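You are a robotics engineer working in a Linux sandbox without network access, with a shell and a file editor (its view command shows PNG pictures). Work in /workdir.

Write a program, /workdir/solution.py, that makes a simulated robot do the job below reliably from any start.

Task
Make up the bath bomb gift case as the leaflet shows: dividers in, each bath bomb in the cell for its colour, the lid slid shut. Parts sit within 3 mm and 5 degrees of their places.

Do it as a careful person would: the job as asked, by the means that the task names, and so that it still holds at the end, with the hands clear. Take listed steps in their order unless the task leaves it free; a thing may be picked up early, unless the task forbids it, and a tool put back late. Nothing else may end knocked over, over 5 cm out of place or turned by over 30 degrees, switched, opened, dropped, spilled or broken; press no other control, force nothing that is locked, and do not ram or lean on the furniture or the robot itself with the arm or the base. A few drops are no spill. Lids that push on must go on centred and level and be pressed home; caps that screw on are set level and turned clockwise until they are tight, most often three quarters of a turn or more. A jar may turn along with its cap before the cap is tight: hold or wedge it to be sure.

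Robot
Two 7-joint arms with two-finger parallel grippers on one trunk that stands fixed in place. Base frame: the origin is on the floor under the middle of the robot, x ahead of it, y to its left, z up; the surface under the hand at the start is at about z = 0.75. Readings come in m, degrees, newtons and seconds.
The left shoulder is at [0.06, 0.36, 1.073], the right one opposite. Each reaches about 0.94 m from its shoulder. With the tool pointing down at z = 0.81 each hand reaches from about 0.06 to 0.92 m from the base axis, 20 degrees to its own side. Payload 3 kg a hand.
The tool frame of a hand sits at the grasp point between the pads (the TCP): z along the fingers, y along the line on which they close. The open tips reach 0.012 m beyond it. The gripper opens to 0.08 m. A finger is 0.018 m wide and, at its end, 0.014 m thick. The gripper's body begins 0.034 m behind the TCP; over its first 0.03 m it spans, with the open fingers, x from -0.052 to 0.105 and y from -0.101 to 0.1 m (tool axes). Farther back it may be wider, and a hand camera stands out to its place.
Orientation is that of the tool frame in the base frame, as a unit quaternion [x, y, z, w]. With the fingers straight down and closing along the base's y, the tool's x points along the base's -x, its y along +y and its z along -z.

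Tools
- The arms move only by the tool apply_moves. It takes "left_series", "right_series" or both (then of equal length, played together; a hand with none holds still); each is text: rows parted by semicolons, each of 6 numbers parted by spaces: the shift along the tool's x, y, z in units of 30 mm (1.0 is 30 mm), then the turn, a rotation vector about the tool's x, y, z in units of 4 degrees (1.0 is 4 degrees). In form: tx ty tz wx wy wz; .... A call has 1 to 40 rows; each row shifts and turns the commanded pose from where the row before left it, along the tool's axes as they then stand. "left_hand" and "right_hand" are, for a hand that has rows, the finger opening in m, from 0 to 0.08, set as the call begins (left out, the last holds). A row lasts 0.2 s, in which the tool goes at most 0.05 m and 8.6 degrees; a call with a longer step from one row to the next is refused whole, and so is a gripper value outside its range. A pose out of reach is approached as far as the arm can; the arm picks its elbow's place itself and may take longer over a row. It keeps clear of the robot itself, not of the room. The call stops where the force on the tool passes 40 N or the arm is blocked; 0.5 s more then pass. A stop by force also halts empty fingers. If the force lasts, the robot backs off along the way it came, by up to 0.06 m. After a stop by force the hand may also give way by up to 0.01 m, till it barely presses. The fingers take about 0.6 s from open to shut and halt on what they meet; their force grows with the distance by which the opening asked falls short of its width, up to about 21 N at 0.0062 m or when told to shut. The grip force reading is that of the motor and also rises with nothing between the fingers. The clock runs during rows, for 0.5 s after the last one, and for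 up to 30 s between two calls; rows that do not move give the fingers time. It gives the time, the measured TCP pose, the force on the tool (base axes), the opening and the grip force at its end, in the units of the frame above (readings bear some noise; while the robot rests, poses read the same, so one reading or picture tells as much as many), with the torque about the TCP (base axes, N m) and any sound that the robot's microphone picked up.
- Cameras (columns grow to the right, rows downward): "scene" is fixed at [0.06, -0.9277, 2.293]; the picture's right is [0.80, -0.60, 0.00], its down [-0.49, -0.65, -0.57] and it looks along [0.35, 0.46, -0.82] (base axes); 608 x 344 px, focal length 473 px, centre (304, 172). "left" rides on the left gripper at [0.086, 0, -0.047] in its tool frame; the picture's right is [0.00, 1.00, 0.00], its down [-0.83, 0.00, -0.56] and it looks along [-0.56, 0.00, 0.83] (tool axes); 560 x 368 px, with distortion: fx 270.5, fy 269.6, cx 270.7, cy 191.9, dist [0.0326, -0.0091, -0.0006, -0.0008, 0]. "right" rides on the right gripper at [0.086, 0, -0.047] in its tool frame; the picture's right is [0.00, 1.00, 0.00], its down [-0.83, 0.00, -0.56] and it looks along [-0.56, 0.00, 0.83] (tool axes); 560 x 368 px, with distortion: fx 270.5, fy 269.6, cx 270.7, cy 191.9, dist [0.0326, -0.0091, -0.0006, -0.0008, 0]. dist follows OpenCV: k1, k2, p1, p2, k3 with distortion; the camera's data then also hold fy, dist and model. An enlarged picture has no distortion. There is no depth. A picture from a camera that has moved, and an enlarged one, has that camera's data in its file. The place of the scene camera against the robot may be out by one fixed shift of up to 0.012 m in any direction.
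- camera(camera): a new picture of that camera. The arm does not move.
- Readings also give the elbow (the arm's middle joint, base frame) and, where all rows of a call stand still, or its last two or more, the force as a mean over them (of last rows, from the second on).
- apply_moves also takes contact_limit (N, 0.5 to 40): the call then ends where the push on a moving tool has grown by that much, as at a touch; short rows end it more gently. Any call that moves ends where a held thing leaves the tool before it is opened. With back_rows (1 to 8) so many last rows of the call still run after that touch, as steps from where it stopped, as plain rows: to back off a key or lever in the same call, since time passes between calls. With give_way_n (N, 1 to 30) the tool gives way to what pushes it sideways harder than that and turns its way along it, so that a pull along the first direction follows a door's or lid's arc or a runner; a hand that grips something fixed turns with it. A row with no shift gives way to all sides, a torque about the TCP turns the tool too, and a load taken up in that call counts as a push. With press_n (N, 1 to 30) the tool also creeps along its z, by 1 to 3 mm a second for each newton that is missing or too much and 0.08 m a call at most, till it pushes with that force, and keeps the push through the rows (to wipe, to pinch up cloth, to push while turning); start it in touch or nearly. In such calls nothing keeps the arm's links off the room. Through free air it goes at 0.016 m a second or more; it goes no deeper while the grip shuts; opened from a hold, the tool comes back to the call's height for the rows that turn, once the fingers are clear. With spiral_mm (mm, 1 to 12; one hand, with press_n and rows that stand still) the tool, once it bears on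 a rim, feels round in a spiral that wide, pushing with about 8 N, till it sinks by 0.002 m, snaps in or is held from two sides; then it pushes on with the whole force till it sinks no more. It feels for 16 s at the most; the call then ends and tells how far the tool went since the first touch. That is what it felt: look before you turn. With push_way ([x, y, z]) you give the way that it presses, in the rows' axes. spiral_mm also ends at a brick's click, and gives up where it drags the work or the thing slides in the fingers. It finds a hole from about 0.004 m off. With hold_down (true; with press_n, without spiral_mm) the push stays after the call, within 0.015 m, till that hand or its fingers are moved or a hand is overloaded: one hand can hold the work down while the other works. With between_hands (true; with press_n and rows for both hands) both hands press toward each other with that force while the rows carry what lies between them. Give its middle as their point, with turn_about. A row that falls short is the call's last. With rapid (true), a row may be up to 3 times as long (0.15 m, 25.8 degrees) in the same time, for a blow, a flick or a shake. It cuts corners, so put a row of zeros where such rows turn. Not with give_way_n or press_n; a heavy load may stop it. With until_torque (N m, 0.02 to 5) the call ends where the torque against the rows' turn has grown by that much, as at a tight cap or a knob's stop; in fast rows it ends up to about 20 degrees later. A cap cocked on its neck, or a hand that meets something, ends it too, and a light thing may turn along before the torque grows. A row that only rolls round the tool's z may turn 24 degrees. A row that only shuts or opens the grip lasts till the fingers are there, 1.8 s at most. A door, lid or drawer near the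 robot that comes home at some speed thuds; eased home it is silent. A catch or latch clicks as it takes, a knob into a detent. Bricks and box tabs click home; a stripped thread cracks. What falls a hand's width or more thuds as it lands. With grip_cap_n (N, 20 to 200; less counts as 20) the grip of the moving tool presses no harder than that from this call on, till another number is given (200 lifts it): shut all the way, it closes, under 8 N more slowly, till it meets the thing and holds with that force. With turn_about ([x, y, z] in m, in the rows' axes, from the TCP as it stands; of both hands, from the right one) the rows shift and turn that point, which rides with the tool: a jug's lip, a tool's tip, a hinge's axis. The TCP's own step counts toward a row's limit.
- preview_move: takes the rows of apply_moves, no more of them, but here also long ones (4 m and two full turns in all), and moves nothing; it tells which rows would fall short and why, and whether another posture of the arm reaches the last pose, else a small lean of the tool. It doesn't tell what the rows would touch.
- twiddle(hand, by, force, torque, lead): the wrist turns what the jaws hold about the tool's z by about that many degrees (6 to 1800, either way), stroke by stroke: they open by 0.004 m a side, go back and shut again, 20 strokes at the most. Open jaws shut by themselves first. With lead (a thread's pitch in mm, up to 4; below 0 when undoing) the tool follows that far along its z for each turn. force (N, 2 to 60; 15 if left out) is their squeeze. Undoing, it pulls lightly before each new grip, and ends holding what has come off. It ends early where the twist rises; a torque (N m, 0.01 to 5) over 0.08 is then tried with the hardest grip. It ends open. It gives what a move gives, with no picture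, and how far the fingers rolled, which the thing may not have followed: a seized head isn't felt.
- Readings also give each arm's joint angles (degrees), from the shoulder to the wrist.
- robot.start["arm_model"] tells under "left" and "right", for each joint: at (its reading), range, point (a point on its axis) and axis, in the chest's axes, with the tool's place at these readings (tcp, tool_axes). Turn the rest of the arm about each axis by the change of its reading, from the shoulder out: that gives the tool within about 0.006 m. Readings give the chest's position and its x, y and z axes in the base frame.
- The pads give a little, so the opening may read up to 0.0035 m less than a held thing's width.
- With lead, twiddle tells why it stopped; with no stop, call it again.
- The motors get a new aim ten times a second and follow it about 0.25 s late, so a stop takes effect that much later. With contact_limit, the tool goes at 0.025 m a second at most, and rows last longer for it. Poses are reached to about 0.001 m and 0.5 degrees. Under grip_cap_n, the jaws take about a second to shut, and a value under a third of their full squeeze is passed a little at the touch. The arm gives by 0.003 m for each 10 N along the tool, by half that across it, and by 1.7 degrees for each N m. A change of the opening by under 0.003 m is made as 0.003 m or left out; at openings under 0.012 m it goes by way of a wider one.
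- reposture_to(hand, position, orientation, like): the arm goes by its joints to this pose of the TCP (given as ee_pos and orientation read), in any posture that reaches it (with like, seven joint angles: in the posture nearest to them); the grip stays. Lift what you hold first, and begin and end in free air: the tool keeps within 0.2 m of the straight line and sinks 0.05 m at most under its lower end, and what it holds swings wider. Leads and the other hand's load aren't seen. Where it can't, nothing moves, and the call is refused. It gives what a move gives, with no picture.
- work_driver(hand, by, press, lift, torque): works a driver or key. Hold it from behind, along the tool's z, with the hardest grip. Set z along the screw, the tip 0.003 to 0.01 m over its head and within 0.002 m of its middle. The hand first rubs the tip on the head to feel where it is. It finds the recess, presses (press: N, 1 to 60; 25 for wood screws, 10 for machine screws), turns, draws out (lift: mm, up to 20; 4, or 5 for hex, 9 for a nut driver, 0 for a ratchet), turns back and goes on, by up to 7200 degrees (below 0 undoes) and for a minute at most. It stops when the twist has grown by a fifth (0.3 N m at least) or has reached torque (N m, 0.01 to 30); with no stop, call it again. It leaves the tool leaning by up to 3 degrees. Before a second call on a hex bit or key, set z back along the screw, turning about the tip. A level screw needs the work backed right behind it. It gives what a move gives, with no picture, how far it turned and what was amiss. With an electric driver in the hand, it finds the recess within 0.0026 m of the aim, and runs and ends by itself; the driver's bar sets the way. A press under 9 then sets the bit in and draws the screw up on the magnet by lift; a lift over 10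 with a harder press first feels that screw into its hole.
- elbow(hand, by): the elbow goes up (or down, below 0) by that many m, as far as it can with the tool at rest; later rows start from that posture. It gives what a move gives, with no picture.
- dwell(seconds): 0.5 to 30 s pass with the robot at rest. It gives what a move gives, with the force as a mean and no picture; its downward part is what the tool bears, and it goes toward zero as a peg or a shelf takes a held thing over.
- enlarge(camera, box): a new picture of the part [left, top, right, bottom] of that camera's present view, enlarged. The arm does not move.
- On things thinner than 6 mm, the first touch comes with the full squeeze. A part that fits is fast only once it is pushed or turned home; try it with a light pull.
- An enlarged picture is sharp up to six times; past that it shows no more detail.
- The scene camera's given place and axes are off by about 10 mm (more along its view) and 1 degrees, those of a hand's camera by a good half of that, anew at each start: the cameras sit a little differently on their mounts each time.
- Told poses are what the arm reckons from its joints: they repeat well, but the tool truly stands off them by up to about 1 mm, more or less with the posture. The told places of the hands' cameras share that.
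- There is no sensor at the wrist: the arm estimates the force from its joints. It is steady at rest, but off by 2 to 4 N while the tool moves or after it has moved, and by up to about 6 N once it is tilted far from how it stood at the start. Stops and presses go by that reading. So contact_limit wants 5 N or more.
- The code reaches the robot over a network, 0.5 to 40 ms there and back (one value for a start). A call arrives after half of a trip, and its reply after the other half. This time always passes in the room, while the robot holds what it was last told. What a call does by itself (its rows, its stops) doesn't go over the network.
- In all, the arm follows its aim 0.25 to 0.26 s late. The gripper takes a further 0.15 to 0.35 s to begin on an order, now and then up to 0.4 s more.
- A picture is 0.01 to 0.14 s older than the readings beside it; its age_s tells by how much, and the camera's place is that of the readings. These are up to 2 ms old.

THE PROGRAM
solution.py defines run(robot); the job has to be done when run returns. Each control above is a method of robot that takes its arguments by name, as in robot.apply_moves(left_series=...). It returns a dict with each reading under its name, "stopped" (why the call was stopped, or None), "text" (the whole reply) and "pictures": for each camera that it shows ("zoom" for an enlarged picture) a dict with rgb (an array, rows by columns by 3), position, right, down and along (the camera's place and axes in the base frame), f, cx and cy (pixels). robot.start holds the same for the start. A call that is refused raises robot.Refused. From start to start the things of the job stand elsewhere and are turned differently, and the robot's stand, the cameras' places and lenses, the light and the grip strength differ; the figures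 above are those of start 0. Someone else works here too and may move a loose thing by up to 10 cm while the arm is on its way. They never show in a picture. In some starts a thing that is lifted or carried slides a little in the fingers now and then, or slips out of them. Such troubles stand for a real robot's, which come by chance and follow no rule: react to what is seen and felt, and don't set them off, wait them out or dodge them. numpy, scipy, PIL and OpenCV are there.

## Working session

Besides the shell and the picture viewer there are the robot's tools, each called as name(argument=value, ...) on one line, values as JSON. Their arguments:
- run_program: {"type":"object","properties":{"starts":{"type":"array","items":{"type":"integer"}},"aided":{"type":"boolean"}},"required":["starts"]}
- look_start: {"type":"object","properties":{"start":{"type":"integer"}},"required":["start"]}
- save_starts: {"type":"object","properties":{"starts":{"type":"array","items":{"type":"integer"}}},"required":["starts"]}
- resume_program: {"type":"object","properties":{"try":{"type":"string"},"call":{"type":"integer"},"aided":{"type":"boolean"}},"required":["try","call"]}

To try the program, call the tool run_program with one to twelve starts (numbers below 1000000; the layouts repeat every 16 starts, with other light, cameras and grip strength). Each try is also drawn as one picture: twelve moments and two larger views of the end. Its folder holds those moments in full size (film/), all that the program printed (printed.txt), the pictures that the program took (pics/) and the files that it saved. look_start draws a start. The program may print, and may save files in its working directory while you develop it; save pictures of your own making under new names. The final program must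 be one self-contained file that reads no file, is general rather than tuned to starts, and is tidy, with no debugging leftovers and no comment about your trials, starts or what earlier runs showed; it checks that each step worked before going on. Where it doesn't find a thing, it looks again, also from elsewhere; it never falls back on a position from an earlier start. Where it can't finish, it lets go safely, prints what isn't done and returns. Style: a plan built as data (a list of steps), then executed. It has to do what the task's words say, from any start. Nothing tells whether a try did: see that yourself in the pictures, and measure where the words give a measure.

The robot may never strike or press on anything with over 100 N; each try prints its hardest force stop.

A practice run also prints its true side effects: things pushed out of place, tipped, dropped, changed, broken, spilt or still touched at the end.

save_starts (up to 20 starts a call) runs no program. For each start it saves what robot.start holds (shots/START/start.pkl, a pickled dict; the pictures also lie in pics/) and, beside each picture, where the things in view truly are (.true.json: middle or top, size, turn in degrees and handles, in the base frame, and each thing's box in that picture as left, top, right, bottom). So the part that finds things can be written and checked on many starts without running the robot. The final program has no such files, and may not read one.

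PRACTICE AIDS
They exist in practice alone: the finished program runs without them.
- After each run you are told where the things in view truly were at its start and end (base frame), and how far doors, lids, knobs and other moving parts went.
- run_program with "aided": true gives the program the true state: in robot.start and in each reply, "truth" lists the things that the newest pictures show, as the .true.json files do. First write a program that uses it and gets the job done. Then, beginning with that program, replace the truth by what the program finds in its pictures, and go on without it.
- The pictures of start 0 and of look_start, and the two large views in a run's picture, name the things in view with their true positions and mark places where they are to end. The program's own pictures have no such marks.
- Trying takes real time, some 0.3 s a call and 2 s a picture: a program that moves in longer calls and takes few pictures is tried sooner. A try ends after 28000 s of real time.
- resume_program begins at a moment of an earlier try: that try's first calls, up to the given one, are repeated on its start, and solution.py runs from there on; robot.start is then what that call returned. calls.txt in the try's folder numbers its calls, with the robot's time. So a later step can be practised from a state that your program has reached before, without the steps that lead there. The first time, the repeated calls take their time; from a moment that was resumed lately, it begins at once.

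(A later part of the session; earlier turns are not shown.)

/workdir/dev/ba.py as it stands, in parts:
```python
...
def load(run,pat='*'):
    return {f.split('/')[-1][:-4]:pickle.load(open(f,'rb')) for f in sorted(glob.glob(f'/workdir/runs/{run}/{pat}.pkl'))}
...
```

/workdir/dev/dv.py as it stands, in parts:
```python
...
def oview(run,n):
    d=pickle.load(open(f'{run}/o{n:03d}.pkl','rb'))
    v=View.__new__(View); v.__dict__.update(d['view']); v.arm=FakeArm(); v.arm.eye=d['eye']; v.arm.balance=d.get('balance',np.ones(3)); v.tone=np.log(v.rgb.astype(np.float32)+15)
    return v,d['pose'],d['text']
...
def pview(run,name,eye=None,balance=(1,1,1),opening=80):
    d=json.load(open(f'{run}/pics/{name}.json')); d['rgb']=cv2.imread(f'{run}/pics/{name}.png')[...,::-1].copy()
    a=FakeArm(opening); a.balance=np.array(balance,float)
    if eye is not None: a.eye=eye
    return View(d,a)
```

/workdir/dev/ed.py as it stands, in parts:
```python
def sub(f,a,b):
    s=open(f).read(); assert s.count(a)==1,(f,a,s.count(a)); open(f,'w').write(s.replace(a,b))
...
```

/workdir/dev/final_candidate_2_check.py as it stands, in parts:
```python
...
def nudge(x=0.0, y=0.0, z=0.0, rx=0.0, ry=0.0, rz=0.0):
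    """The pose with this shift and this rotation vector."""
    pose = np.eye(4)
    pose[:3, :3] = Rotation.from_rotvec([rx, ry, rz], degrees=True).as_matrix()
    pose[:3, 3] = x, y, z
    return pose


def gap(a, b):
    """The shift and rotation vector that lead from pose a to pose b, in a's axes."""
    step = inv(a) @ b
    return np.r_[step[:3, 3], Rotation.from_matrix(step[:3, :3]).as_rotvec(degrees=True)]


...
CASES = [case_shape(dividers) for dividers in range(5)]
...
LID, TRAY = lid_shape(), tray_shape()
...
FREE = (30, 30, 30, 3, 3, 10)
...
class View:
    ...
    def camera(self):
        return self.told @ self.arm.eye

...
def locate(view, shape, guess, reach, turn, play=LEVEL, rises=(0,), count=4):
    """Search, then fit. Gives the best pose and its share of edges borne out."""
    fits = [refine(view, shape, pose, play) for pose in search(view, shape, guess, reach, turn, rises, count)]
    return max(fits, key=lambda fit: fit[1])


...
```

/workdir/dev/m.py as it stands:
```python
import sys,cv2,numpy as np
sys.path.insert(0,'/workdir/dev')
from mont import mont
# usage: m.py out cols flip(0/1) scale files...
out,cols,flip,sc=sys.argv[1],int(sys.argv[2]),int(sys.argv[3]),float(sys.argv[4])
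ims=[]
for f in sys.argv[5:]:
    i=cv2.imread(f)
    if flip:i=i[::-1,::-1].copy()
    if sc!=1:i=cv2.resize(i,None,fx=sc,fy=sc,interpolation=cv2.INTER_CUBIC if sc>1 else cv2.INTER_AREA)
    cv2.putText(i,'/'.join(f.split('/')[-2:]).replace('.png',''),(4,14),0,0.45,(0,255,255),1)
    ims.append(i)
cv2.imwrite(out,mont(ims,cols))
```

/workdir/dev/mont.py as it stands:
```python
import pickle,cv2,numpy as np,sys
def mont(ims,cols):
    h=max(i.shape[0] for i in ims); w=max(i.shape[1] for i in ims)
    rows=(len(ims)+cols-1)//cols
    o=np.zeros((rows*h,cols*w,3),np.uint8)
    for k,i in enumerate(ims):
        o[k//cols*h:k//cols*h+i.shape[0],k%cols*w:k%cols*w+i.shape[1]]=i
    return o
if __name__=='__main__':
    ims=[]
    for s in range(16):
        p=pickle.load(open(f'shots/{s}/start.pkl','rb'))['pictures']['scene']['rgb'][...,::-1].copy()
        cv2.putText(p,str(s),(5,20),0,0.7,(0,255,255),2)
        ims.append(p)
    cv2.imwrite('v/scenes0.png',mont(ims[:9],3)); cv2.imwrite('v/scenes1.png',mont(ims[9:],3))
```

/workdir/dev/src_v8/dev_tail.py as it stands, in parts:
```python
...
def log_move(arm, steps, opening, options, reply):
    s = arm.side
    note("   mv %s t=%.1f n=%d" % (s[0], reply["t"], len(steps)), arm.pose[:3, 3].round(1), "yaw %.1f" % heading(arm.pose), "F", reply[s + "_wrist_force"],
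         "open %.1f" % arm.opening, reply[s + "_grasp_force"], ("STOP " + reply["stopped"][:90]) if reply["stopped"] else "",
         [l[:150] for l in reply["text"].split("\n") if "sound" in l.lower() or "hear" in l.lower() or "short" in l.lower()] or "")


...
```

resume_program(try="050_start442", call=432, aided=true)

```text
start 442: the program ran to its end; ended at 687 s after 72 calls; force stops 0; side effects: none; picture: runs/052_start442/film.png
truly, at the start (base frame, m): wooden gift case middle [0.802, -0.096, 0.781], turned -92.0 degrees; long divider middle [0.869, 0.165, 0.77], turned -90.0 degrees; short divider middle [0.925, 0.165, 0.77], turned -90.0 degrees; long divider middle [0.841, 0.165, 0.77], turned -90.0 degrees; short divider middle [0.897, 0.165, 0.77], turned -90.0 degrees; pink bath bomb middle [0.648, -0.281, 0.78], turned -89.0 degrees; pink bath bomb middle [0.649, -0.347, 0.78], turned -89.0 degrees; yellow bath bomb middle [0.651, -0.413, 0.78], turned -89.0 degrees; blue bath bomb middle [0.714, -0.28, 0.78], turned -89.0 degrees; yellow bath bomb middle [0.715, -0.346, 0.78], turned -89.0 degrees; pink bath bomb middle [0.725, -0.493, 0.772], turned -154.0 degrees; blue bath bomb middle [0.78, -0.278, 0.78], turned -89.0 degrees; blue bath bomb middle [0.781, -0.344, 0.78], turned -89.0 degrees; yellow bath bomb middle [0.849, -0.512, 0.772], turned 169.0 degrees; sliding lid middle [0.725, 0.167, 0.782], turned -90.0 degrees; white kit tray middle [0.715, -0.346, 0.759], turned -89.0 degrees
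truly, at the end (base frame, m): wooden gift case middle [0.683, -0.092, 0.781], turned -91.0 degrees; long divider middle [0.654, -0.091, 0.771], turned -92.0 degrees; short divider middle [0.683, -0.06, 0.771], turned -2.0 degrees; long divider middle [0.711, -0.092, 0.771], turned -92.0 degrees; short divider middle [0.682, -0.123, 0.771], turned -2.0 degrees; pink bath bomb middle [0.74, -0.093, 0.777], turned -145.0 degrees; pink bath bomb middle [0.628, -0.028, 0.777], turned -59.0 degrees; yellow bath bomb middle [0.627, -0.09, 0.777], turned -91.0 degrees; blue bath bomb middle [0.683, -0.092, 0.777], turned -65.0 degrees; yellow bath bomb middle [0.685, -0.029, 0.777], turned -90.0 degrees; pink bath bomb middle [0.681, -0.155, 0.777], turned -155.0 degrees; blue bath bomb middle [0.741, -0.031, 0.777], turned -65.0 degrees; blue bath bomb middle [0.626, -0.153, 0.777], turned -90.0 degrees; yellow bath bomb middle [0.739, -0.157, 0.777], turned 167.0 degrees; sliding lid middle [0.683, -0.09, 0.813], turned -91.0 degrees; white kit tray middle [0.717, -0.342, 0.759], turned -89.0 degrees
slide the lid shut: the lid jams in its grooves
```

```bash
cd /workdir; cut -c1-170 runs/052_start442/log.txt | grep -v '^      align' | head -75; cd runs/052_start442; python3 ../../dev/m.py ../../v/a.png 3 0 0.8 o001.jpg o002.jpg o003.jpg $(grep shoved log.txt | tail -6 | grep -o '#[0-9]*' | tr -d '#' | sed 's/.*/o&.jpg/')
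```

```text
===== slide the lid shut
   mv r t=576.1 n=9 [ 666.2 -307.3 1049. ] yaw 84.9 F [-0.8, -1.0, 0.1] open 80.0 0.0  
   mv l t=577.8 n=2 [693.4 149.1 825. ] yaw -1.4 F [0.3, 4.5, 1.0] open 12.8 31.0  
      TRUTH in hand sliding lid [3.0, -94.0, 14.0] 2
shoved [ 0.7 -8.   0.1  0.  -0.  -0. ] [ 684.54 -106.02  750.15] yaw -1.47 sup 0.98  #001
   mv l t=579.7 n=5 [693.3 148.9 825. ] yaw -1.5 F [0.6, 3.7, 1.4] open 12.8 31.0  
   mv l t=582.0 n=9 [694.8 211.6 826.7] yaw -1.6 F [-0.7, 0.0, -3.1] open 12.8 31.5  
   mv r t=585.3 n=14 [ 450.1 -430.8 1077.8] yaw 0.1 F [-2.0, -0.7, -0.3] open 80.0 0.1  
STUCK the lid jams in its grooves
===== slide the lid shut
   mv l t=587.5 n=8 [695.  211.5 889.9] yaw -1.7 F [0.3, -0.4, -3.6] open 12.8 31.4  
   mv l t=589.4 n=7 [614.8 261.8 849.6] yaw -0.0 F [0.9, -0.1, -2.3] open 12.8 31.3  
   mv l t=590.9 n=5 [614.8 262.  849.9] yaw -0.0 F [0.5, -0.5, -2.6] open 12.8 31.2  
   mv l t=592.5 n=5 [614.5 262.2 850.4] yaw -0.0 F [0.2, 0.0, -2.6] open 12.8 31.0  
   mv l t=595.9 n=14 [616.4 262.1 796.8] yaw -0.1 F [0.8, 0.7, -0.8] open 12.8 30.8 STOP stopped in row 14 (left hand): the force on the tool changed by as much as was as
   mv l t=597.6 n=4 [616.4 261.7 796.8] yaw -0.1 F [0.7, 0.5, 0.7] open 20.8 0.0  
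   mv l t=598.9 n=4 [615.9 262.8 836.3] yaw -0.1 F [-0.4, -0.6, -1.1] open 20.8 0.1  
   mv l t=601.9 n=12 [ 499.8   99.7 1120.9] yaw 0.1 F [0.8, 0.5, -2.0] open 80.0 0.1  
find_case [683.97 -94.64 754.09] yaw -1.74 sup 0.97  #002
   mv l t=610.5 n=7 [582.  167.4 945.4] yaw -0.2 F [0.2, 0.7, -0.4] open 80.0 0.1  
lid [616.6  165.04 774.8 ] yaw -0.44 sup 0.98  #003
   mv l t=612.6 n=7 [617.3 259.7 817.6] yaw -0.3 F [0.5, 0.0, -0.4] open 28.2 0.0  
   mv l t=614.4 n=2 [617.1 259.9 791.8] yaw -0.3 F [0.7, 0.0, -0.4] open 28.2 0.0  
   mv l t=616.3 n=5 [616.8 260.1 793.1] yaw -0.3 F [1.2, -0.3, -0.2] open 12.8 31.1  
   mv l t=618.0 n=6 [617.  259.6 849.2] yaw -0.5 F [0.7, 0.4, -2.3] open 12.8 30.7  
   mv l t=620.2 n=8 [692.4 197.8 851.5] yaw -1.4 F [-0.2, -0.3, -1.7] open 12.8 30.9  
   mv r t=624.3 n=15 [643.9 -30.  991.8] yaw 44.4 F [-1.7, -0.1, 0.1] open 80.0 0.1  ['right hand out of reach, approached as far as the arm can: row 14 (row 14: the arm 
      TRUTH in hand sliding lid [3.0, -93.0, 12.0] 0
see_case [683.35 -92.39 750.23] yaw -1.55 sup 0.97  #004
lid held [-2.51  1.98 -2.24  0.22  0.64  0.29] [688.49 104.22 831.34] yaw -1.18 sup 0.96  #005
   mv l t=626.3 n=3 [693.7 198.2 837.4] yaw -1.8 F [-0.1, -0.2, -1.8] open 12.8 30.5  
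see_case [683.52 -91.71 750.24] yaw -1.56 sup 0.96  #006
lid held [ 0.1   0.26 -0.72  0.07 -0.27 -0.11] [688.9  105.41 816.48] yaw -1.75 sup 0.97  #007
   mv l t=631.0 n=16 [693.5 197.4 825. ] yaw -1.8 F [-0.1, 0.3, -0.9] open 12.8 30.6  
   mv l t=633.6 n=7 [692.9 177.5 824.5] yaw -1.6 F [-0.2, 0.2, -1.0] open 12.8 31.1  
see_case [683.47 -91.6  750.37] yaw -1.52 sup 0.96  #008
      TRUTH in hand sliding lid [3.0, -95.0, 11.0] 0
lid held [-0.35 -0.93 -1.05 -0.87 -0.11 -0.13] [688.11  84.05 801.4 ] yaw -1.65 sup 0.96  #009
front edge 75.4 51.8 [ 2.2  1.7 23.3]
   mv r t=637.6 n=9 [ 665.1 -301.2 1048.1] yaw 85.1 F [-0.8, 0.1, 2.5] open 80.0 0.0  
   mv l t=639.3 n=2 [691.7 152.7 825.6] yaw -1.5 F [2.2, 0.5, -2.0] open 12.8 30.7  
shoved [ 0.2 -0.1 -0.4  0.1 -0.   0. ] [683.68 -91.74 750.02] yaw -1.50 sup 0.98  #010
   mv l t=641.3 n=2 [690.8 128.  826.5] yaw -1.6 F [0.4, 0.6, -3.2] open 12.8 31.2  
      TRUTH in hand sliding lid [3.0, -93.0, 13.0] 0
shoved [ 0.1 -0.1 -0.4  0.1 -0.   0.1] [683.54 -91.74 750.01] yaw -1.47 sup 0.98  #011
   mv l t=643.4 n=2 [690.7 102.5 827.1] yaw -1.7 F [0.0, 0.3, -4.1] open 12.8 31.3  
shoved [ 0.  -0.1 -0.4  0.1 -0.   0.1] [683.51 -91.75 749.99] yaw -1.46 sup 0.93  #012
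   mv l t=644.8 n=3 [690.9 102.5 827.6] yaw -1.7 F [-0.1, 0.7, -1.0] open 16.6 0.1  
   mv l t=646.8 n=2 [689.4  70.1 826.3] yaw -1.7 F [0.2, -0.1, -0.8] open 16.6 0.1  
shoved [ 0.1 -0.1 -0.3  0.1  0.   0.1] [683.6  -91.73 750.06] yaw -1.46 sup 0.99  #013
   mv l t=649.3 n=2 [688.9  35.7 827.1] yaw -1.8 F [-0.4, 0.6, -0.6] open 16.6 0.4  
shoved [ 0.2 -0.2 -0.4  0.1 -0.   0.1] [683.62 -91.85 749.97] yaw -1.46 sup 0.99  #014
   mv l t=651.9 n=3 [688.3   0.1 826.7] yaw -1.3 F [-0.5, 2.9, -1.3] open 17.3 1.2  
shoved [ 0.  -0.1 -0.3  0.1  0.   0.1] [683.47 -91.7  750.06] yaw -1.45 sup 0.95  #015
   mv l t=653.9 n=4 [687.8  -1.  826.8] yaw -1.3 F [0.1, 0.1, -0.7] open 25.3 0.0  
   mv l t=655.2 n=4 [688.2  -0.4 866.8] yaw -1.3 F [-0.3, 0.6, -1.0] open 25.3 0.0  
   mv r t=658.6 n=14 [ 450.4 -430.3 1078.4] yaw 0.0 F [-1.7, -0.7, 0.8] open 80.0 0.0  
   mv l t=660.4 n=6 [649.4 -90.9 977.9] yaw -0.2 F [0.7, 0.6, -0.6] open 80.0 0.2  
see_case [684.53 -96.5  751.48] yaw -1.89 sup 0.57  #016
lid shut [ 1.12  1.91  1.31 -0.31 -0.58  0.05] [685.73 -93.13 805.79] yaw -1.83 sup 0.86  #017
===== push the tray back
   mv l t=663.6 n=9 [ 597.9  167.  1056. ] yaw 0.1 F [1.0, 0.3, -0.8] open 80.0 0.1  
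tray [681.58 163.56 750.  ] yaw -0.73 sup 0.88  #018
   mv l t=664.7 n=2 [ 605.7  163.3 1055.1] yaw 0.1 F [-0.7, 0.4, -0.1] open 80.0 0.1  
tray [681.36 163.2  750.  ] yaw -0.77 sup 0.95  #019
   mv l t=668.7 n=17 [522.4 166.1 802.8] yaw -90.7 F [1.1, 0.1, -1.0] open 35.8 0.1  
   mv l t=670.6 n=2 [522.4 165.8 772.8] yaw -90.7 F [-1.2, 1.1, -1.1] open 35.8 0.0  
   mv l t=672.6 n=5 [522.7 165.5 772.9] yaw -90.5 F [-2.5, 1.5, 0.0] open 2.9 31.1  
   mv l t=675.7 n=13 [616.4 165.  773.3] yaw -91.0 F [-0.5, 0.5, -0.3] open 2.9 31.0  
   mv l t=677.4 n=4 [616.4 165.  773.3] yaw -91.0 F [0.3, 0.4, -0.2] open 10.9 0.0  
   mv l t=678.8 n=4 [616.3 165.4 812.8] yaw -91.0 F [0.4, 0.0, -0.2] open 10.9 0.1  
   mv l t=682.7 n=17 [ 698.2  163.4 1056.4] yaw -0.1 F [0.5, -0.1, -1.1] open 79.7 0.0  
tray [775.87 158.53 750.  ] yaw -0.86 sup 0.73  #020
   mv l t=683.8 n=2 [ 700.  159. 1056.] yaw -0.2 F [-0.1, -0.2, -0.4] open 79.7 0.0  
tray [776.34 160.57 750.  ] yaw -1.41 sup 0.99  #021
```

View /workdir/v/a.png

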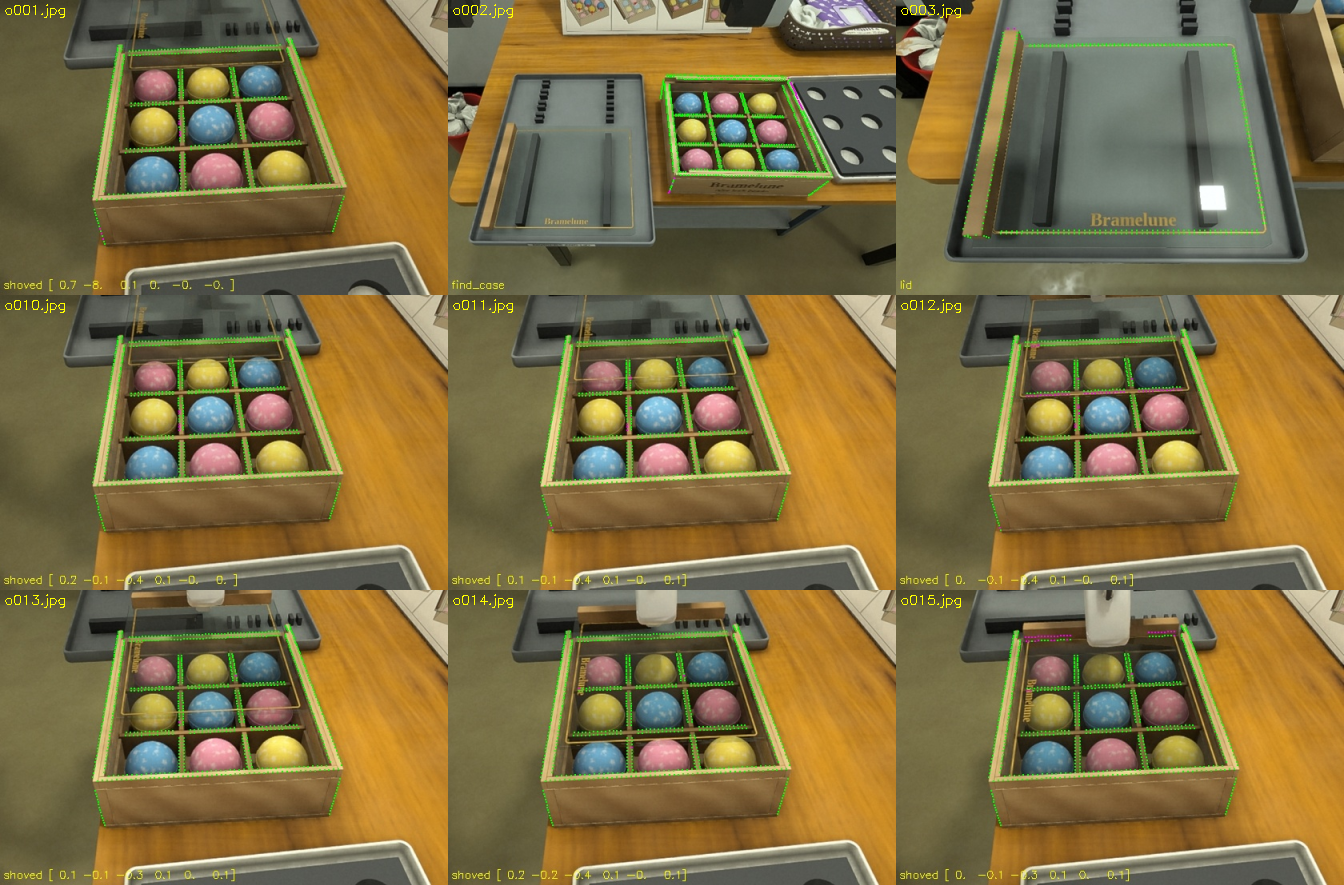

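```bash
cd /workdir/runs/052_start442; python3 ../../dev/m.py ../../v/a.png 2 0 1.3 o016.jpg o017.jpg; cd /workdir; for r in runs/04[67]*; do grep -B1 "lid shut \[" $r/log.txt | cut -c1-130; done | grep -v '^--' | paste - - | cut -c1-200
```

```text
see_case [637.37  90.93 750.1 ] yaw -0.02 sup 0.84  #114	lid shut [ 0.11 -0.32 -0.51 -0.1   0.12  0.  ] [637.41  92.03 802.59] yaw -0.02 sup 0.86  #115
see_case [686.69 -96.88 749.93] yaw 0.28 sup 0.85  #105	lid shut [ 0.47 -0.46 -0.55  0.11  0.14  0.04] [687.2  -95.81 802.38] yaw 0.31 sup 0.94  #106
see_case [686.59 -97.39 750.5 ] yaw -0.48 sup 0.84  #105	lid shut [ 0.49 -0.72 -0.83  0.14  0.13  0.04] [687.03 -96.39 802.67] yaw -0.45 sup 0.80  #106
see_case [ 675.19 -109.22  750.37] yaw -7.41 sup 0.84  #105	lid shut [ 0.36 -0.8  -0.78  0.09  0.05  0.02] [ 675.53 -108.45  802.59] yaw -7.39 sup 0.75  #106
see_case [685.18 -99.52 750.65] yaw 0.45 sup 0.83  #107	lid shut [ 0.2  -0.75 -1.01  0.07 -0.    0.01] [685.42 -98.76 802.63] yaw 0.46 sup 0.80  #108
see_case [686.22 -97.04 750.11] yaw 1.35 sup 0.85  #105	lid shut [ 0.41 -0.24 -0.72 -0.1  -0.04 -0.03] [686.7  -95.89 802.39] yaw 1.32 sup 0.91  #106
see_case [636.72  92.61 749.76] yaw 0.21 sup 0.87  #105	lid shut [-0.13 -0.33 -0.73 -0.03 -0.03 -0.06] [636.63  93.8  802.02] yaw 0.16 sup 0.95  #106
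see_case [671.26  49.64 750.2 ] yaw 0.33 sup 0.87  #107	lid shut [-0.43 -0.39 -0.74  0.03 -0.11 -0.03] [670.82  50.84 802.47] yaw 0.30 sup 0.91  #108
see_case [663.15  61.2  750.06] yaw 0.37 sup 0.85  #105	lid shut [ 0.81 -0.29 -0.32 -0.12  0.22 -0.02] [663.94  62.37 802.74] yaw 0.35 sup 0.91  #106
see_case [588.71 108.36 750.7 ] yaw 0.60 sup 0.86  #105	lid shut [ 0.42 -0.63 -0.89  0.11 -0.02 -0.01] [589.22 109.4  802.8 ] yaw 0.59 sup 0.95  #106
see_case [606.13 -97.44 749.99] yaw 0.42 sup 0.86  #108	lid shut [-0.09 -0.55 -0.86  0.1  -0.02 -0.02] [606.01 -96.33 802.13] yaw 0.40 sup 0.92  #109
see_case [595.1  -40.86 750.32] yaw -1.23 sup 0.84  #105	lid shut [-0.35 -0.52 -0.59  0.07  0.03  0.03] [594.79 -39.92 802.73] yaw -1.20 sup 0.90  #106
see_case [ 674.37 -116.66  750.16] yaw 0.20 sup 0.80  #105	lid shut [-0.14 -0.55 -0.54  0.07  0.12 -0.02] [ 674.2  -115.65  802.61] yaw 0.18 sup 0.86  #106
see_case [610.53  91.43 750.4 ] yaw 0.22 sup 0.85  #105	lid shut [ 0.06 -0.55 -0.89  0.06 -0.02  0.04] [610.72  92.47 802.51] yaw 0.25 sup 0.94  #106
see_case [671.49  15.54 750.32] yaw 0.99 sup 0.86  #105	lid shut [ 0.07 -0.59 -0.73  0.15  0.07  0.06] [671.54  16.58 802.59] yaw 1.05 sup 0.97  #106
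see_case [644.22  49.34 750.26] yaw -0.04 sup 0.87  #105	lid shut [ 0.35 -0.6  -0.89  0.12  0.04  0.03] [644.64  50.44 802.36] yaw -0.01 sup 0.92  #106
see_case [596.37 111.58 750.32] yaw -0.06 sup 0.86  #107	lid shut [-0.03 -0.75 -0.97  0.2  -0.03  0.01] [596.37 112.59 802.34] yaw -0.05 sup 0.93  #108
see_case [638.04  61.33 750.02] yaw 0.45 sup 0.86  #107	lid shut [ 0.15 -0.65 -0.83  0.23  0.06 -0.01] [638.19  62.44 802.19] yaw 0.44 sup 0.96  #108
see_case [631.71  69.57 750.01] yaw -0.55 sup 0.82  #109	lid shut [-0.32 -0.23 -0.42 -0.18  0.05 -0.  ] [631.36  70.62 802.59] yaw -0.56 sup 0.82  #110
see_case [668.51  15.53 750.22] yaw -0.30 sup 0.88  #105	lid shut [-0.04 -0.51 -0.83  0.07 -0.04 -0.  ] [668.5   16.59 802.38] yaw -0.30 sup 0.98  #106
see_case [612.34  90.73 749.67] yaw 0.13 sup 0.87  #109	lid shut [ 0.15 -0.33 -0.37 -0.03  0.24  0.01] [612.42  91.85 802.3 ] yaw 0.14 sup 0.97  #110
see_case [642.67  35.01 750.29] yaw -2.94 sup 0.85  #105	lid shut [ 0.68 -0.56 -0.92  0.05  0.   -0.02] [643.45  35.99 802.37] yaw -2.97 sup 0.86  #106
```

View /workdir/v/a.png

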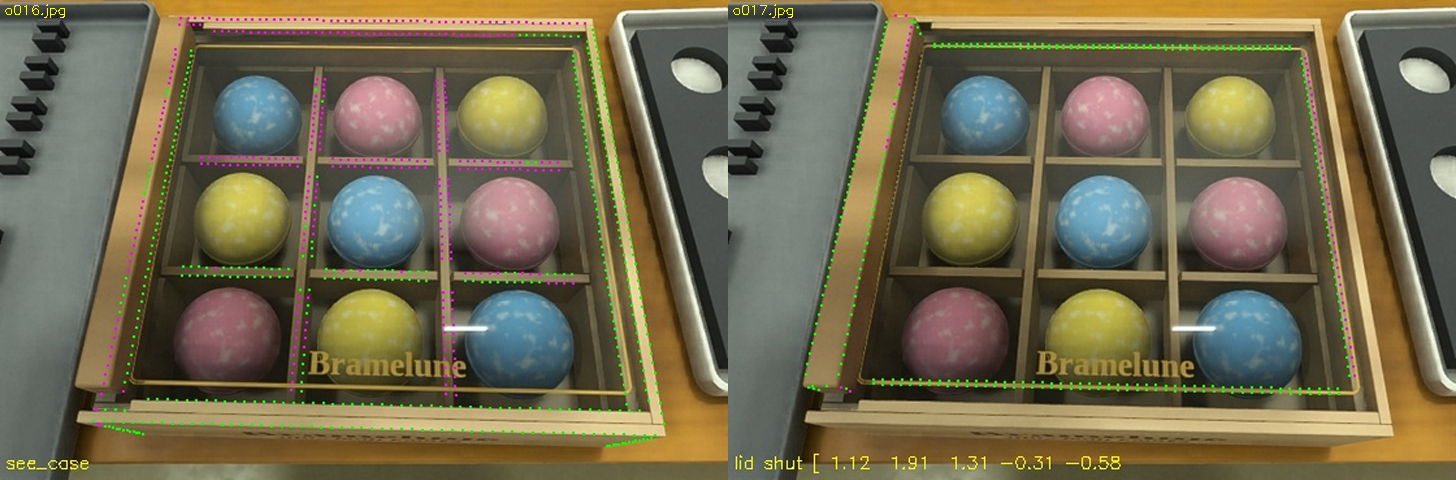

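```bash
cd /workdir; cat > dev/t442b.py <<'EOF'
exec(open('/workdir/dev/dv.py').read())
run='/workdir/runs/050_start442'
eyes=pickle.load(open('/workdir/dev/eyes442.pkl','rb'))
print(json.load(open(run+'/pics/025_zoom.json')).keys())
for n,sh,y in (('015',0,None),('025',0,-97),('079',0,-97),('092',1,-97),('094',1,-97),('131',1,-97),('135',2,-97),('138',2,-97),('180',3,-97),('182',3,-97),('275',4,-97),('279',4,-97),('281',4,-97),('489',4,-259),('491',4,-259),('493',4,-259),('495',4,-259)):
    v=pview(run,n+'_zoom',eyes[0],opening=11)
    g=nudge(802,-96,750,rz=-2) if y is None else nudge(684,y,750,rz=-1)
    p,s=locate(v,CASES[sh],g,20,3,FREE,(-7,-3.5,0,3.5,7))
    print(n,v.camera[:3,3].round(),gap(nudge(),p),round(s,2))
run='/workdir/runs/052_start442'
v,p,t=oview(run,16); p,s=locate(v,CASES[4],p,20,3,FREE,(-7,-3.5,0,3.5,7)); print(gap(nudge(),p),s)
EOF
python3 dev/t442b.py
```

```text
dict_keys(['position', 'right', 'down', 'along', 'f', 'cx', 'cy', 'age_s'])
015 [668.   5. 956.] [802.57 -95.81 749.99  -0.24   0.11  -2.61] 0.88
025 [548.  -2. 957.] [687.39 -97.14 750.16  -0.12   0.19  -0.73] 0.9
079 [713.  10. 882.] [686.93 -96.07 749.34  -0.09   0.24  -0.82] 0.93
092 [712.   9. 853.] [678.38 -95.05 756.63  -0.78   1.62  -1.16] 0.99
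094 [712.   9. 853.] [671.4  -95.07 756.8   -1.08  -0.13  -0.95] 0.98
131 [ 474. -315. 1068.] [700.29 -96.96 747.95   0.23  -0.71  -1.45] 0.73
135 [656.  11. 852.] [701.36 -95.48 758.75  -1.27  -1.27  -0.54] 0.99
138 [656.  12. 851.] [704.24 -94.44 760.85  -1.15  -1.89  -0.34] 0.98
180 [ 588. -130.  853.] [685.69 -96.77 747.95  -1.12   0.09  -1.46] 0.99
182 [ 589. -130.  854.] [685.67 -97.04 747.99  -1.18   0.1   -1.45] 0.99
275 [590. -67. 853.] [684.4  -96.24 749.6   -0.19   0.21  -1.51] 0.78
279 [589. -67. 853.] [684.28 -96.19 749.83  -0.2    0.23  -1.52] 0.78
281 [589. -67. 853.] [684.41 -96.26 749.86  -0.16   0.16  -1.48] 0.77
489 [ 415.   94. 1166.] [ 681.77 -262.01  755.08   -0.28   -0.08   -1.28] 0.97
491 [ 414.  -55. 1163.] [ 681.68 -262.84  755.23   -0.34   -0.09   -1.32] 0.97
493 [ 534. -228. 1011.] [ 682.51 -262.46  755.17   -0.39   -0.23   -1.49] 0.98
495 [ 414.   95. 1165.] [ 681.33 -261.76  754.35   -0.25    0.     -1.29] 0.96
[684.34 -95.29 754.69  -0.42  -0.18  -1.91] 0.8744916
```

```bash
cd /workdir; grep -h "^lid \[" runs/0[34]*/log.txt | sed 's/[][]/ /g' | awk '{print $4}' | sort -n | tr '\n' ' '; echo; cat > dev/t442c.py <<'EOF'
exec(open('/workdir/dev/dv.py').read())
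run='/workdir/runs/050_start442'
eyes=pickle.load(open('/workdir/dev/eyes442.pkl','rb'))
v=pview(run,'462_zoom',eyes[0]); p,s=locate(v,LID,nudge(615,167,772),20,4,FREE,(-3,0,3,6)); print('lid',gap(nudge(),p),s)
import os
for f in sorted(os.listdir(run+'/pics')):
    if not f.endswith('zoom.png'): continue
    n=f[:3]
    if not 170<int(n)<316: continue
    v=pview(run,n+'_zoom',eyes[0],opening=11)
    c=v.camera[:3,3]
    if c[1]<-280 or c[2]<870: continue
    best=max((locate(v,CASES[sh],nudge(684,-97,750,rz=-1),15,3,FREE,(-3.5,0,3.5,7),count=2) for sh in (3,4)),key=lambda f:f[1])
    print(n,c.round(),gap(nudge(),best[0]),round(best[1],2))
EOF
python3 dev/t442c.py
```

```text
771.08 771.09 771.15 771.17 771.28 771.29 771.3 771.31 771.32 771.35 771.35 771.37 771.37 771.38 771.38 771.38 771.4 771.4 771.41 771.44 771.45 771.45 771.47 771.48 771.49 771.5 771.53 771.56 771.57 771.57 771.57 771.58 771.58 771.61 771.61 771.64 771.64 771.66 771.66 771.69 771.72 771.73 771.74 771.74 771.77 771.8 771.81 771.86 771.89 771.92 771.98 772. 772.02 772.05 772.06 772.15 772.56 
lid [619.98 165.01 775.18  -0.44  -0.07  -0.76] 0.97639424
171 [ 588. -129.  882.] [686.38 -96.2  749.54   0.14   0.05  -1.22] 0.99
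173 [ 588. -130.  882.] [686.27 -96.35 749.37   0.13   0.02  -1.19] 0.99
190 [606. -53. 975.] [685.02 -96.86 749.73  -0.12   0.06  -1.4 ] 0.9
194 [765. 275. 901.] [696.57 -84.55 750.     0.     0.     2.  ] 0.0
205 [813. 263. 936.] [696.45 -84.43 757.     0.     0.    -2.  ] 0.0
211 [814. 262. 878.] [698.28 -83.15 746.5   -0.17  -0.21  -3.03] 0.44
213 [812. 263. 877.] [698.77 -82.75 753.5    0.     0.    -3.  ] 0.0
215 [813. 262. 878.] [699.51 -84.42 757.     0.08   0.1   -3.05] 0.93
217 [812. 262. 878.] [695.64 -81.67 753.5   -0.04  -0.05  -2.93] 0.8
219 [812. 262. 878.] [699.12 -85.14 757.    -0.02  -0.03  -3.03] 0.9
226 [ 415.   95. 1164.] [683.73 -99.58 751.08  -0.06   0.03  -1.72] 0.94
228 [633. -25. 974.] [685.04 -96.36 749.73  -0.17   0.06  -1.45] 0.98
230 [576. -21. 975.] [684.86 -96.94 749.75  -0.23   0.17  -1.43] 0.93
232 [604. -53. 973.] [685.22 -95.92 749.63  -0.18   0.09  -1.51] 0.93
235 [ 527.  159. 1119.] [684.78 -98.84 751.91  -0.27  -0.06  -1.48] 0.99
237 [ 530.  159. 1119.] [684.89 -99.33 752.25  -0.5   -0.13  -1.39] 0.99
239 [765. 275. 900.] [693.47 -81.66 750.     0.     0.     2.  ] 0.0
254 [812. 262. 933.] [ 691.59 -102.34  746.5     0.18    0.23   -1.93] 0.36
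257 [589. -65. 934.] [685.22 -96.35 749.99   0.     0.12  -1.41] 0.97
260 [589. -67. 882.] [685.3  -95.93 749.68  -0.34   0.06  -1.43] 0.99
261 [589. -67. 882.] [685.28 -95.86 749.7   -0.38   0.05  -1.43] 0.99
264 [589. -67. 882.] [685.41 -95.8  749.57  -0.36   0.03  -1.43] 0.99
299 [605.   9. 975.] [684.29 -97.43 749.89  -0.17   0.14  -1.66] 0.95
302 [ 642. -101. 1019.] [ 688.58 -105.64  742.25   -0.44   -0.6    -1.73] 0.95
304 [ 645. -126. 1048.] [ 692.05 -102.33  742.71   -0.17   -0.63   -1.75] 0.97
308 [ 573. -242.  907.] [ 678.53 -112.2   746.5     0.      0.      2.  ] 0.0
314 [ 655. -100.  907.] [ 689.95 -104.4   744.16   -0.44   -0.58   -1.96] 0.95
315 [ 655. -101.  907.] [ 683.33 -112.05  749.86    0.06    0.62   -1.3 ] 0.77
```

```bash
cd /workdir; cat > solution.py <<'EOF'
def run(robot):
    print(robot.start["left_ee_pos"], robot.start["left_joint angles"], robot.start["left_elbow"])
    print(robot.start["right_ee_pos"], robot.start["right_joint angles"], robot.start["right_elbow"])
EOF
python3 - <<'EOF'
import pickle,glob
for k in range(16):
    try: s=pickle.load(open(f'/workdir/shots/{k}/start.pkl','rb'))
    except Exception as e: print(k,e); continue
    print(k,s['left_ee_pos'],s['left_joint angles'],s['right_ee_pos'],s['right_joint angles'])
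m=s['arm_model']['left']
for k,v in m.items(): print(k,v)
EOF
sed -n '262,280p' runs/050_start442/calls.txt | tr '\n' '|'
```

```text
0 [0.566, 0.0334, 1.0501] [27.5, 10.4, 5.6, 108.3, -1.2, 61.3, 33.6] [0.4641, -0.4073, 1.0348] [-6.9, -22.0, 0.2, 147.4, 0.1, 54.6, -6.8]
1 [0.5838, 0.2512, 1.032] [7.5, 0.2, 4.2, 124.3, 0.0, 55.4, 11.8] [0.588, -0.2604, 1.1089] [5.6, -3.3, 5.0, 116.8, 0.3, 66.6, 10.5]
2 [0.5576, 0.1875, 1.0314] [13.5, -1.1, 5.6, 126.0, 0.1, 55.0, 19.1] [0.5234, -0.3122, 1.0762] [1.9, -14.2, 3.8, 133.5, 1.1, 60.6, 5.0]
3 [0.4632, 0.2272, 1.0697] [8.7, -21.5, 9.0, 141.2, 3.8, 60.1, 15.2] [0.555, -0.204, 1.0526] [12.5, -3.7, 4.9, 125.8, 0.4, 57.9, 17.3]
4 [0.538, 0.2647, 1.1079] [5.7, -12.0, 5.3, 126.4, 1.1, 65.5, 10.3] [0.4735, -0.2475, 1.1086] [7.3, -22.5, 7.2, 136.3, 3.0, 66.1, 12.7]
5 [0.5114, 0.1574, 1.0921] [18.7, -10.0, 5.2, 126.7, 1.0, 63.2, 23.4] [0.6404, -0.2624, 1.0065] [5.8, 10.7, 3.9, 114.7, -0.9, 54.6, 10.1]
6 [0.5775, 0.0321, 1.01] [27.0, 14.4, 5.8, 108.9, -1.7, 56.8, 33.5] [0.4913, -0.3294, 1.0023] [-0.7, -14.5, 4.8, 145.6, 1.6, 48.9, 2.9]
7 [0.6486, 0.2014, 1.0168] [9.8, 13.5, 5.6, 109.2, -1.6, 57.4, 16.1] [0.578, -0.3291, 1.0307] [2.0, -2.3, 1.4, 127.5, 0.1, 54.7, 3.4]
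8 [0.5246, 0.1229, 1.0645] [22.1, -4.0, 4.8, 124.3, 0.4, 59.7, 26.8] [0.4896, -0.3306, 1.0134] [-0.8, -15.9, 4.7, 145.1, 1.7, 50.7, 2.6]
9 [0.5288, 0.1834, 1.0171] [14.8, -4.3, 5.8, 132.1, 0.5, 52.2, 20.2] [0.6122, -0.3, 1.0072] [4.7, 5.3, 1.5, 121.8, -0.2, 52.9, 6.3]
10 [0.4239, 0.5691, 1.0622] [-30.1, -21.6, 0.2, 142.7, 0.1, 58.9, -29.9] [0.5847, -0.3588, 1.013] [0.8, -0.1, -0.7, 127.7, 0.0, 52.3, 0.2]
11 [0.4867, 0.2522, 1.07] [6.3, -18.6, 7.4, 138.6, 2.7, 59.7, 12.0] [0.5501, -0.184, 1.0662] [14.7, -4.2, 5.0, 124.2, 0.5, 60.0, 19.4]
12 [0.5227, 0.2119, 1.092] [10.8, -11.5, 6.6, 128.3, 1.5, 63.2, 16.5] [0.4662, -0.2917, 1.0253] [5.0, -20.3, 4.5, 147.3, 1.9, 53.1, 8.1]
13 [0.531, 0.2289, 1.0074] [9.2, -5.4, 6.3, 135.0, 0.7, 50.3, 14.9] [0.5854, -0.2084, 1.1067] [11.6, -1.6, 4.4, 115.0, 0.1, 66.5, 16.0]
14 [0.6249, 0.043, 1.051] [25.8, 18.3, 4.0, 97.1, -1.3, 64.7, 30.2] [0.5392, -0.376, 1.0549] [-3.1, -10.6, 1.2, 133.1, 0.3, 57.5, -2.1]
15 [0.6513, 0.0337, 1.0859] [24.2, 22.5, 5.8, 85.7, -2.3, 71.9, 30.2] [0.3975, -0.3346, 1.0404] [1.0, -36.3, 3.2, 157.6, 2.3, 58.7, 2.5]
at [24.16, 22.52, 5.77, 85.67, -2.27, 71.92, 30.21]
range [[-164.0, 164.0], [-99.0, 99.0], [-164.0, 164.0], [6.0, 174.0], [-164.0, 164.0], [-33.0, 179.0], [-209.0, 119.0]]
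point [[0.06, 0.36, 0.0], [0.06, 0.36, 0.0], [0.1704, 0.3105, 0.2919], [0.2362, 0.2719, 0.2605], [0.5754, 0.0782, 0.2197], [0.5754, 0.0782, 0.2197], [0.6515, 0.0338, 0.1128]]
axis [[0.0, 0.0, -1.0], [0.4093, 0.9124, 0.0], [-0.3494, 0.1568, -0.9238], [0.492, 0.8697, -0.0385], [-0.8215, 0.4785, 0.3101], [0.503, 0.8643, -0.0009], [0.0003, 0.0009, 1.0]]
slides [False, False, False, False, False, False, False]
tcp [0.6514, 0.0337, 0.0128]
tool_axes [[-1.0, -0.0003, 0.0003], [-0.0003, 1.0, -0.0009], [-0.0003, -0.0009, -1.0]]
262 338.1 s apply_moves|263 340.7 s apply_moves|264 340.7 s enlarge|265 345.4 s apply_moves|266 349.0 s apply_moves|267 349.0 s enlarge|268 351.1 s apply_moves|269 351.1 s enlarge|270 354.3 s apply_moves|271 354.4 s enlarge|272 357.1 s apply_moves|273 357.1 s enlarge|274 360.5 s apply_moves|275 362.9 s apply_moves|276 364.8 s apply_moves|277 368.3 s apply_moves|278 368.3 s enlarge|279 368.6 s enlarge|280 370.3 s apply_moves|
```

resume_program(try="050_start442", call=417)

```text
start 442: the program ran to its end; ended at 547 s after 0 calls; force stops 0; side effects: none; picture: runs/053_start442/film.png
truly, at the start (base frame, m): wooden gift case middle [0.802, -0.096, 0.781], turned -92.0 degrees; long divider middle [0.869, 0.165, 0.77], turned -90.0 degrees; short divider middle [0.925, 0.165, 0.77], turned -90.0 degrees; long divider middle [0.841, 0.165, 0.77], turned -90.0 degrees; short divider middle [0.897, 0.165, 0.77], turned -90.0 degrees; pink bath bomb middle [0.648, -0.281, 0.78], turned -89.0 degrees; pink bath bomb middle [0.649, -0.347, 0.78], turned -89.0 degrees; yellow bath bomb middle [0.651, -0.413, 0.78], turned -89.0 degrees; blue bath bomb middle [0.714, -0.28, 0.78], turned -89.0 degrees; yellow bath bomb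 middle [0.715, -0.346, 0.78], turned -89.0 degrees; pink bath bomb middle [0.725, -0.493, 0.772], turned -154.0 degrees; blue bath bomb middle [0.78, -0.278, 0.78], turned -89.0 degrees; blue bath bomb middle [0.781, -0.344, 0.78], turned -89.0 degrees; yellow bath bomb middle [0.849, -0.512, 0.772], turned 169.0 degrees; sliding lid middle [0.725, 0.167, 0.782], turned -90.0 degrees; white kit tray middle [0.715, -0.346, 0.759], turned -89.0 degrees
truly, at the end (base frame, m): wooden gift case middle [0.684, -0.098, 0.781], turned -91.0 degrees; long divider middle [0.655, -0.097, 0.771], turned -92.0 degrees; short divider middle [0.684, -0.066, 0.771], turned -2.0 degrees; long divider middle [0.712, -0.098, 0.771], turned -92.0 degrees; short divider middle [0.683, -0.129, 0.771], turned -2.0 degrees; pink bath bomb middle [0.741, -0.099, 0.777], turned -146.0 degrees; pink bath bomb middle [0.629, -0.034, 0.777], turned -60.0 degrees; yellow bath bomb middle [0.628, -0.096, 0.777], turned -91.0 degrees; blue bath bomb middle [0.683, -0.098, 0.777], turned -65.0 degrees; yellow bath bomb middle [0.686, -0.035, 0.777], turned -90.0 degrees; pink bath bomb middle [0.682, -0.161, 0.777], turned -156.0 degrees; blue bath bomb middle [0.742, -0.037, 0.777], turned -65.0 degrees; blue bath bomb middle [0.627, -0.159, 0.777], turned -90.0 degrees; yellow bath bomb middle [0.74, -0.162, 0.777], turned 167.0 degrees; sliding lid middle [0.617, 0.169, 0.782], turned -90.0 degrees; white kit tray middle [0.717, -0.342, 0.759], turned -89.0 degrees
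[0.4497, 0.4301, 1.0787] [-129.1, 46.7, 127.7, 142.4, -36.6, 74.2, 20.8] [-0.013, 0.5529, 1.3261]
[0.4508, -0.4302, 1.0829] [-8.7, -27.0, -1.2, 144.1, -1.1, 63.0, -9.7] [-0.0088, -0.3511, 1.3919]
```

```bash
cd /workdir; cat > solution.py <<'EOF'
import numpy as np
def run(robot):
    s = robot.start
    def show(tag, r):
        print(tag, r["t"], r["left_ee_pos"], r["left_orientation"], r["left_joint angles"], r["left_elbow"], r.get("stopped"))
    show("start", s)
    try:
        r = robot.reposture_to(hand="left", position=s["left_ee_pos"], orientation=s["left_orientation"], like=[-10, -27, 0, 144, 0, 63, -10])
        show("reposture", r); print(r["text"][:600]); print(r.keys())
    except robot.Refused as e:
        print("refused", e)
EOF
```

```text
(no output)
```

resume_program(try="050_start442", call=417)

```text
start 442: the program ran to its end; ended at 552 s after 1 calls; force stops 0; side effects: none; picture: runs/054_start442/film.png
truly, at the start (base frame, m): wooden gift case middle [0.802, -0.096, 0.781], turned -92.0 degrees; long divider middle [0.869, 0.165, 0.77], turned -90.0 degrees; short divider middle [0.925, 0.165, 0.77], turned -90.0 degrees; long divider middle [0.841, 0.165, 0.77], turned -90.0 degrees; short divider middle [0.897, 0.165, 0.77], turned -90.0 degrees; pink bath bomb middle [0.648, -0.281, 0.78], turned -89.0 degrees; pink bath bomb middle [0.649, -0.347, 0.78], turned -89.0 degrees; yellow bath bomb middle [0.651, -0.413, 0.78], turned -89.0 degrees; blue bath bomb middle [0.714, -0.28, 0.78], turned -89.0 degrees; yellow bath bomb middle [0.715, -0.346, 0.78], turned -89.0 degrees; pink bath bomb middle [0.725, -0.493, 0.772], turned -154.0 degrees; blue bath bomb middle [0.78, -0.278, 0.78], turned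 -89.0 degrees; blue bath bomb middle [0.781, -0.344, 0.78], turned -89.0 degrees; yellow bath bomb middle [0.849, -0.512, 0.772], turned 169.0 degrees; sliding lid middle [0.725, 0.167, 0.782], turned -90.0 degrees; white kit tray middle [0.715, -0.346, 0.759], turned -89.0 degrees
truly, at the end (base frame, m): wooden gift case middle [0.684, -0.098, 0.781], turned -91.0 degrees; long divider middle [0.655, -0.097, 0.771], turned -92.0 degrees; short divider middle [0.684, -0.066, 0.771], turned -2.0 degrees; long divider middle [0.712, -0.098, 0.771], turned -92.0 degrees; short divider middle [0.683, -0.129, 0.771], turned -2.0 degrees; pink bath bomb middle [0.741, -0.099, 0.777], turned -146.0 degrees; pink bath bomb middle [0.629, -0.034, 0.777], turned -60.0 degrees; yellow bath bomb middle [0.628, -0.096, 0.777], turned -91.0 degrees; blue bath bomb middle [0.683, -0.098, 0.777], turned -65.0 degrees; yellow bath bomb middle [0.686, -0.035, 0.777], turned -90.0 degrees; pink bath bomb middle [0.682, -0.161, 0.777], turned -156.0 degrees; blue bath bomb middle [0.742, -0.037, 0.777], turned -65.0 degrees; blue bath bomb middle [0.627, -0.159, 0.777], turned -90.0 degrees; yellow bath bomb middle [0.74, -0.162, 0.777], turned 167.0 degrees; sliding lid middle [0.617, 0.169, 0.782], turned -90.0 degrees; white kit tray middle [0.717, -0.342, 0.759], turned -89.0 degrees
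start 546.8 [0.4497, 0.4301, 1.0787] [-0.001, 1.0, -0.002, 0.0] [-129.1, 46.7, 127.7, 142.4, -36.6, 74.2, 20.8] [-0.013, 0.5529, 1.3261] None
reposture 552.1 [0.449, 0.43, 1.079] [-0.001, 1.0, -0.004, -0.001] [-10.1, -27.1, -0.2, 144.8, 0.3, 62.4, -10.4] [-0.0089, 0.3481, 1.392] None
t: 552.1
left_ee_pos: [0.449, 0.43, 1.079]
left_orientation: [-0.001, 1.0, -0.004, -0.001]
left_wrist_force: [0.4, 0.3, -2.0]
left_ft_torque: [0.04, 0.01, -0.14]
left_opening: 0.0
left_grasp_force: 24.1
left_joint angles: [-10.1, -27.1, -0.2, 144.8, 0.3, 62.4, -10.4]
left_elbow: [-0.0089, 0.3481, 1.392]
right_ee_pos: [0.4515, -0.4299, 1.0826]
right_orientation: [-0.004, 1.0, -0.004, -0.003]
right_wrist_force: [-0.8, -1.1, -0.3]
right_ft_torque: [0.08, 0.07, 0.04]
right_opening: 0.08
right_grasp_force: 0.0
right_joint angles: [-8.7, -26.8, -1.1, 144.0, -1.1, 63.0, -9.6]
right_elbow: [-0.008, -0
dict_keys(['stopped', 'text', 't', 'left_ee_pos', 'left_orientation', 'left_wrist_force', 'left_ft_torque', 'left_opening', 'left_grasp_force', 'left_joint angles', 'left_elbow', 'right_ee_pos', 'right_orientation', 'right_wrist_force', 'right_ft_torque', 'right_opening', 'right_grasp_force', 'right_joint angles', 'right_elbow', 'chest position', 'chest axes', 'pictures'])
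```

```bash
cd /workdir; python3 - <<'EOF'
exec(open('/workdir/dev/ed.py').read())
sub('/workdir/src/dev_tail.py','''"open %.1f" % arm.opening, reply[s + "_grasp_force"],''','''"open %.1f" % arm.opening, reply[s + "_grasp_force"], "Q", [round(q) for q in reply[s + "_joint angles"]],''')
EOF
dev/build.sh dev
```

```text
1370 solution.py
```

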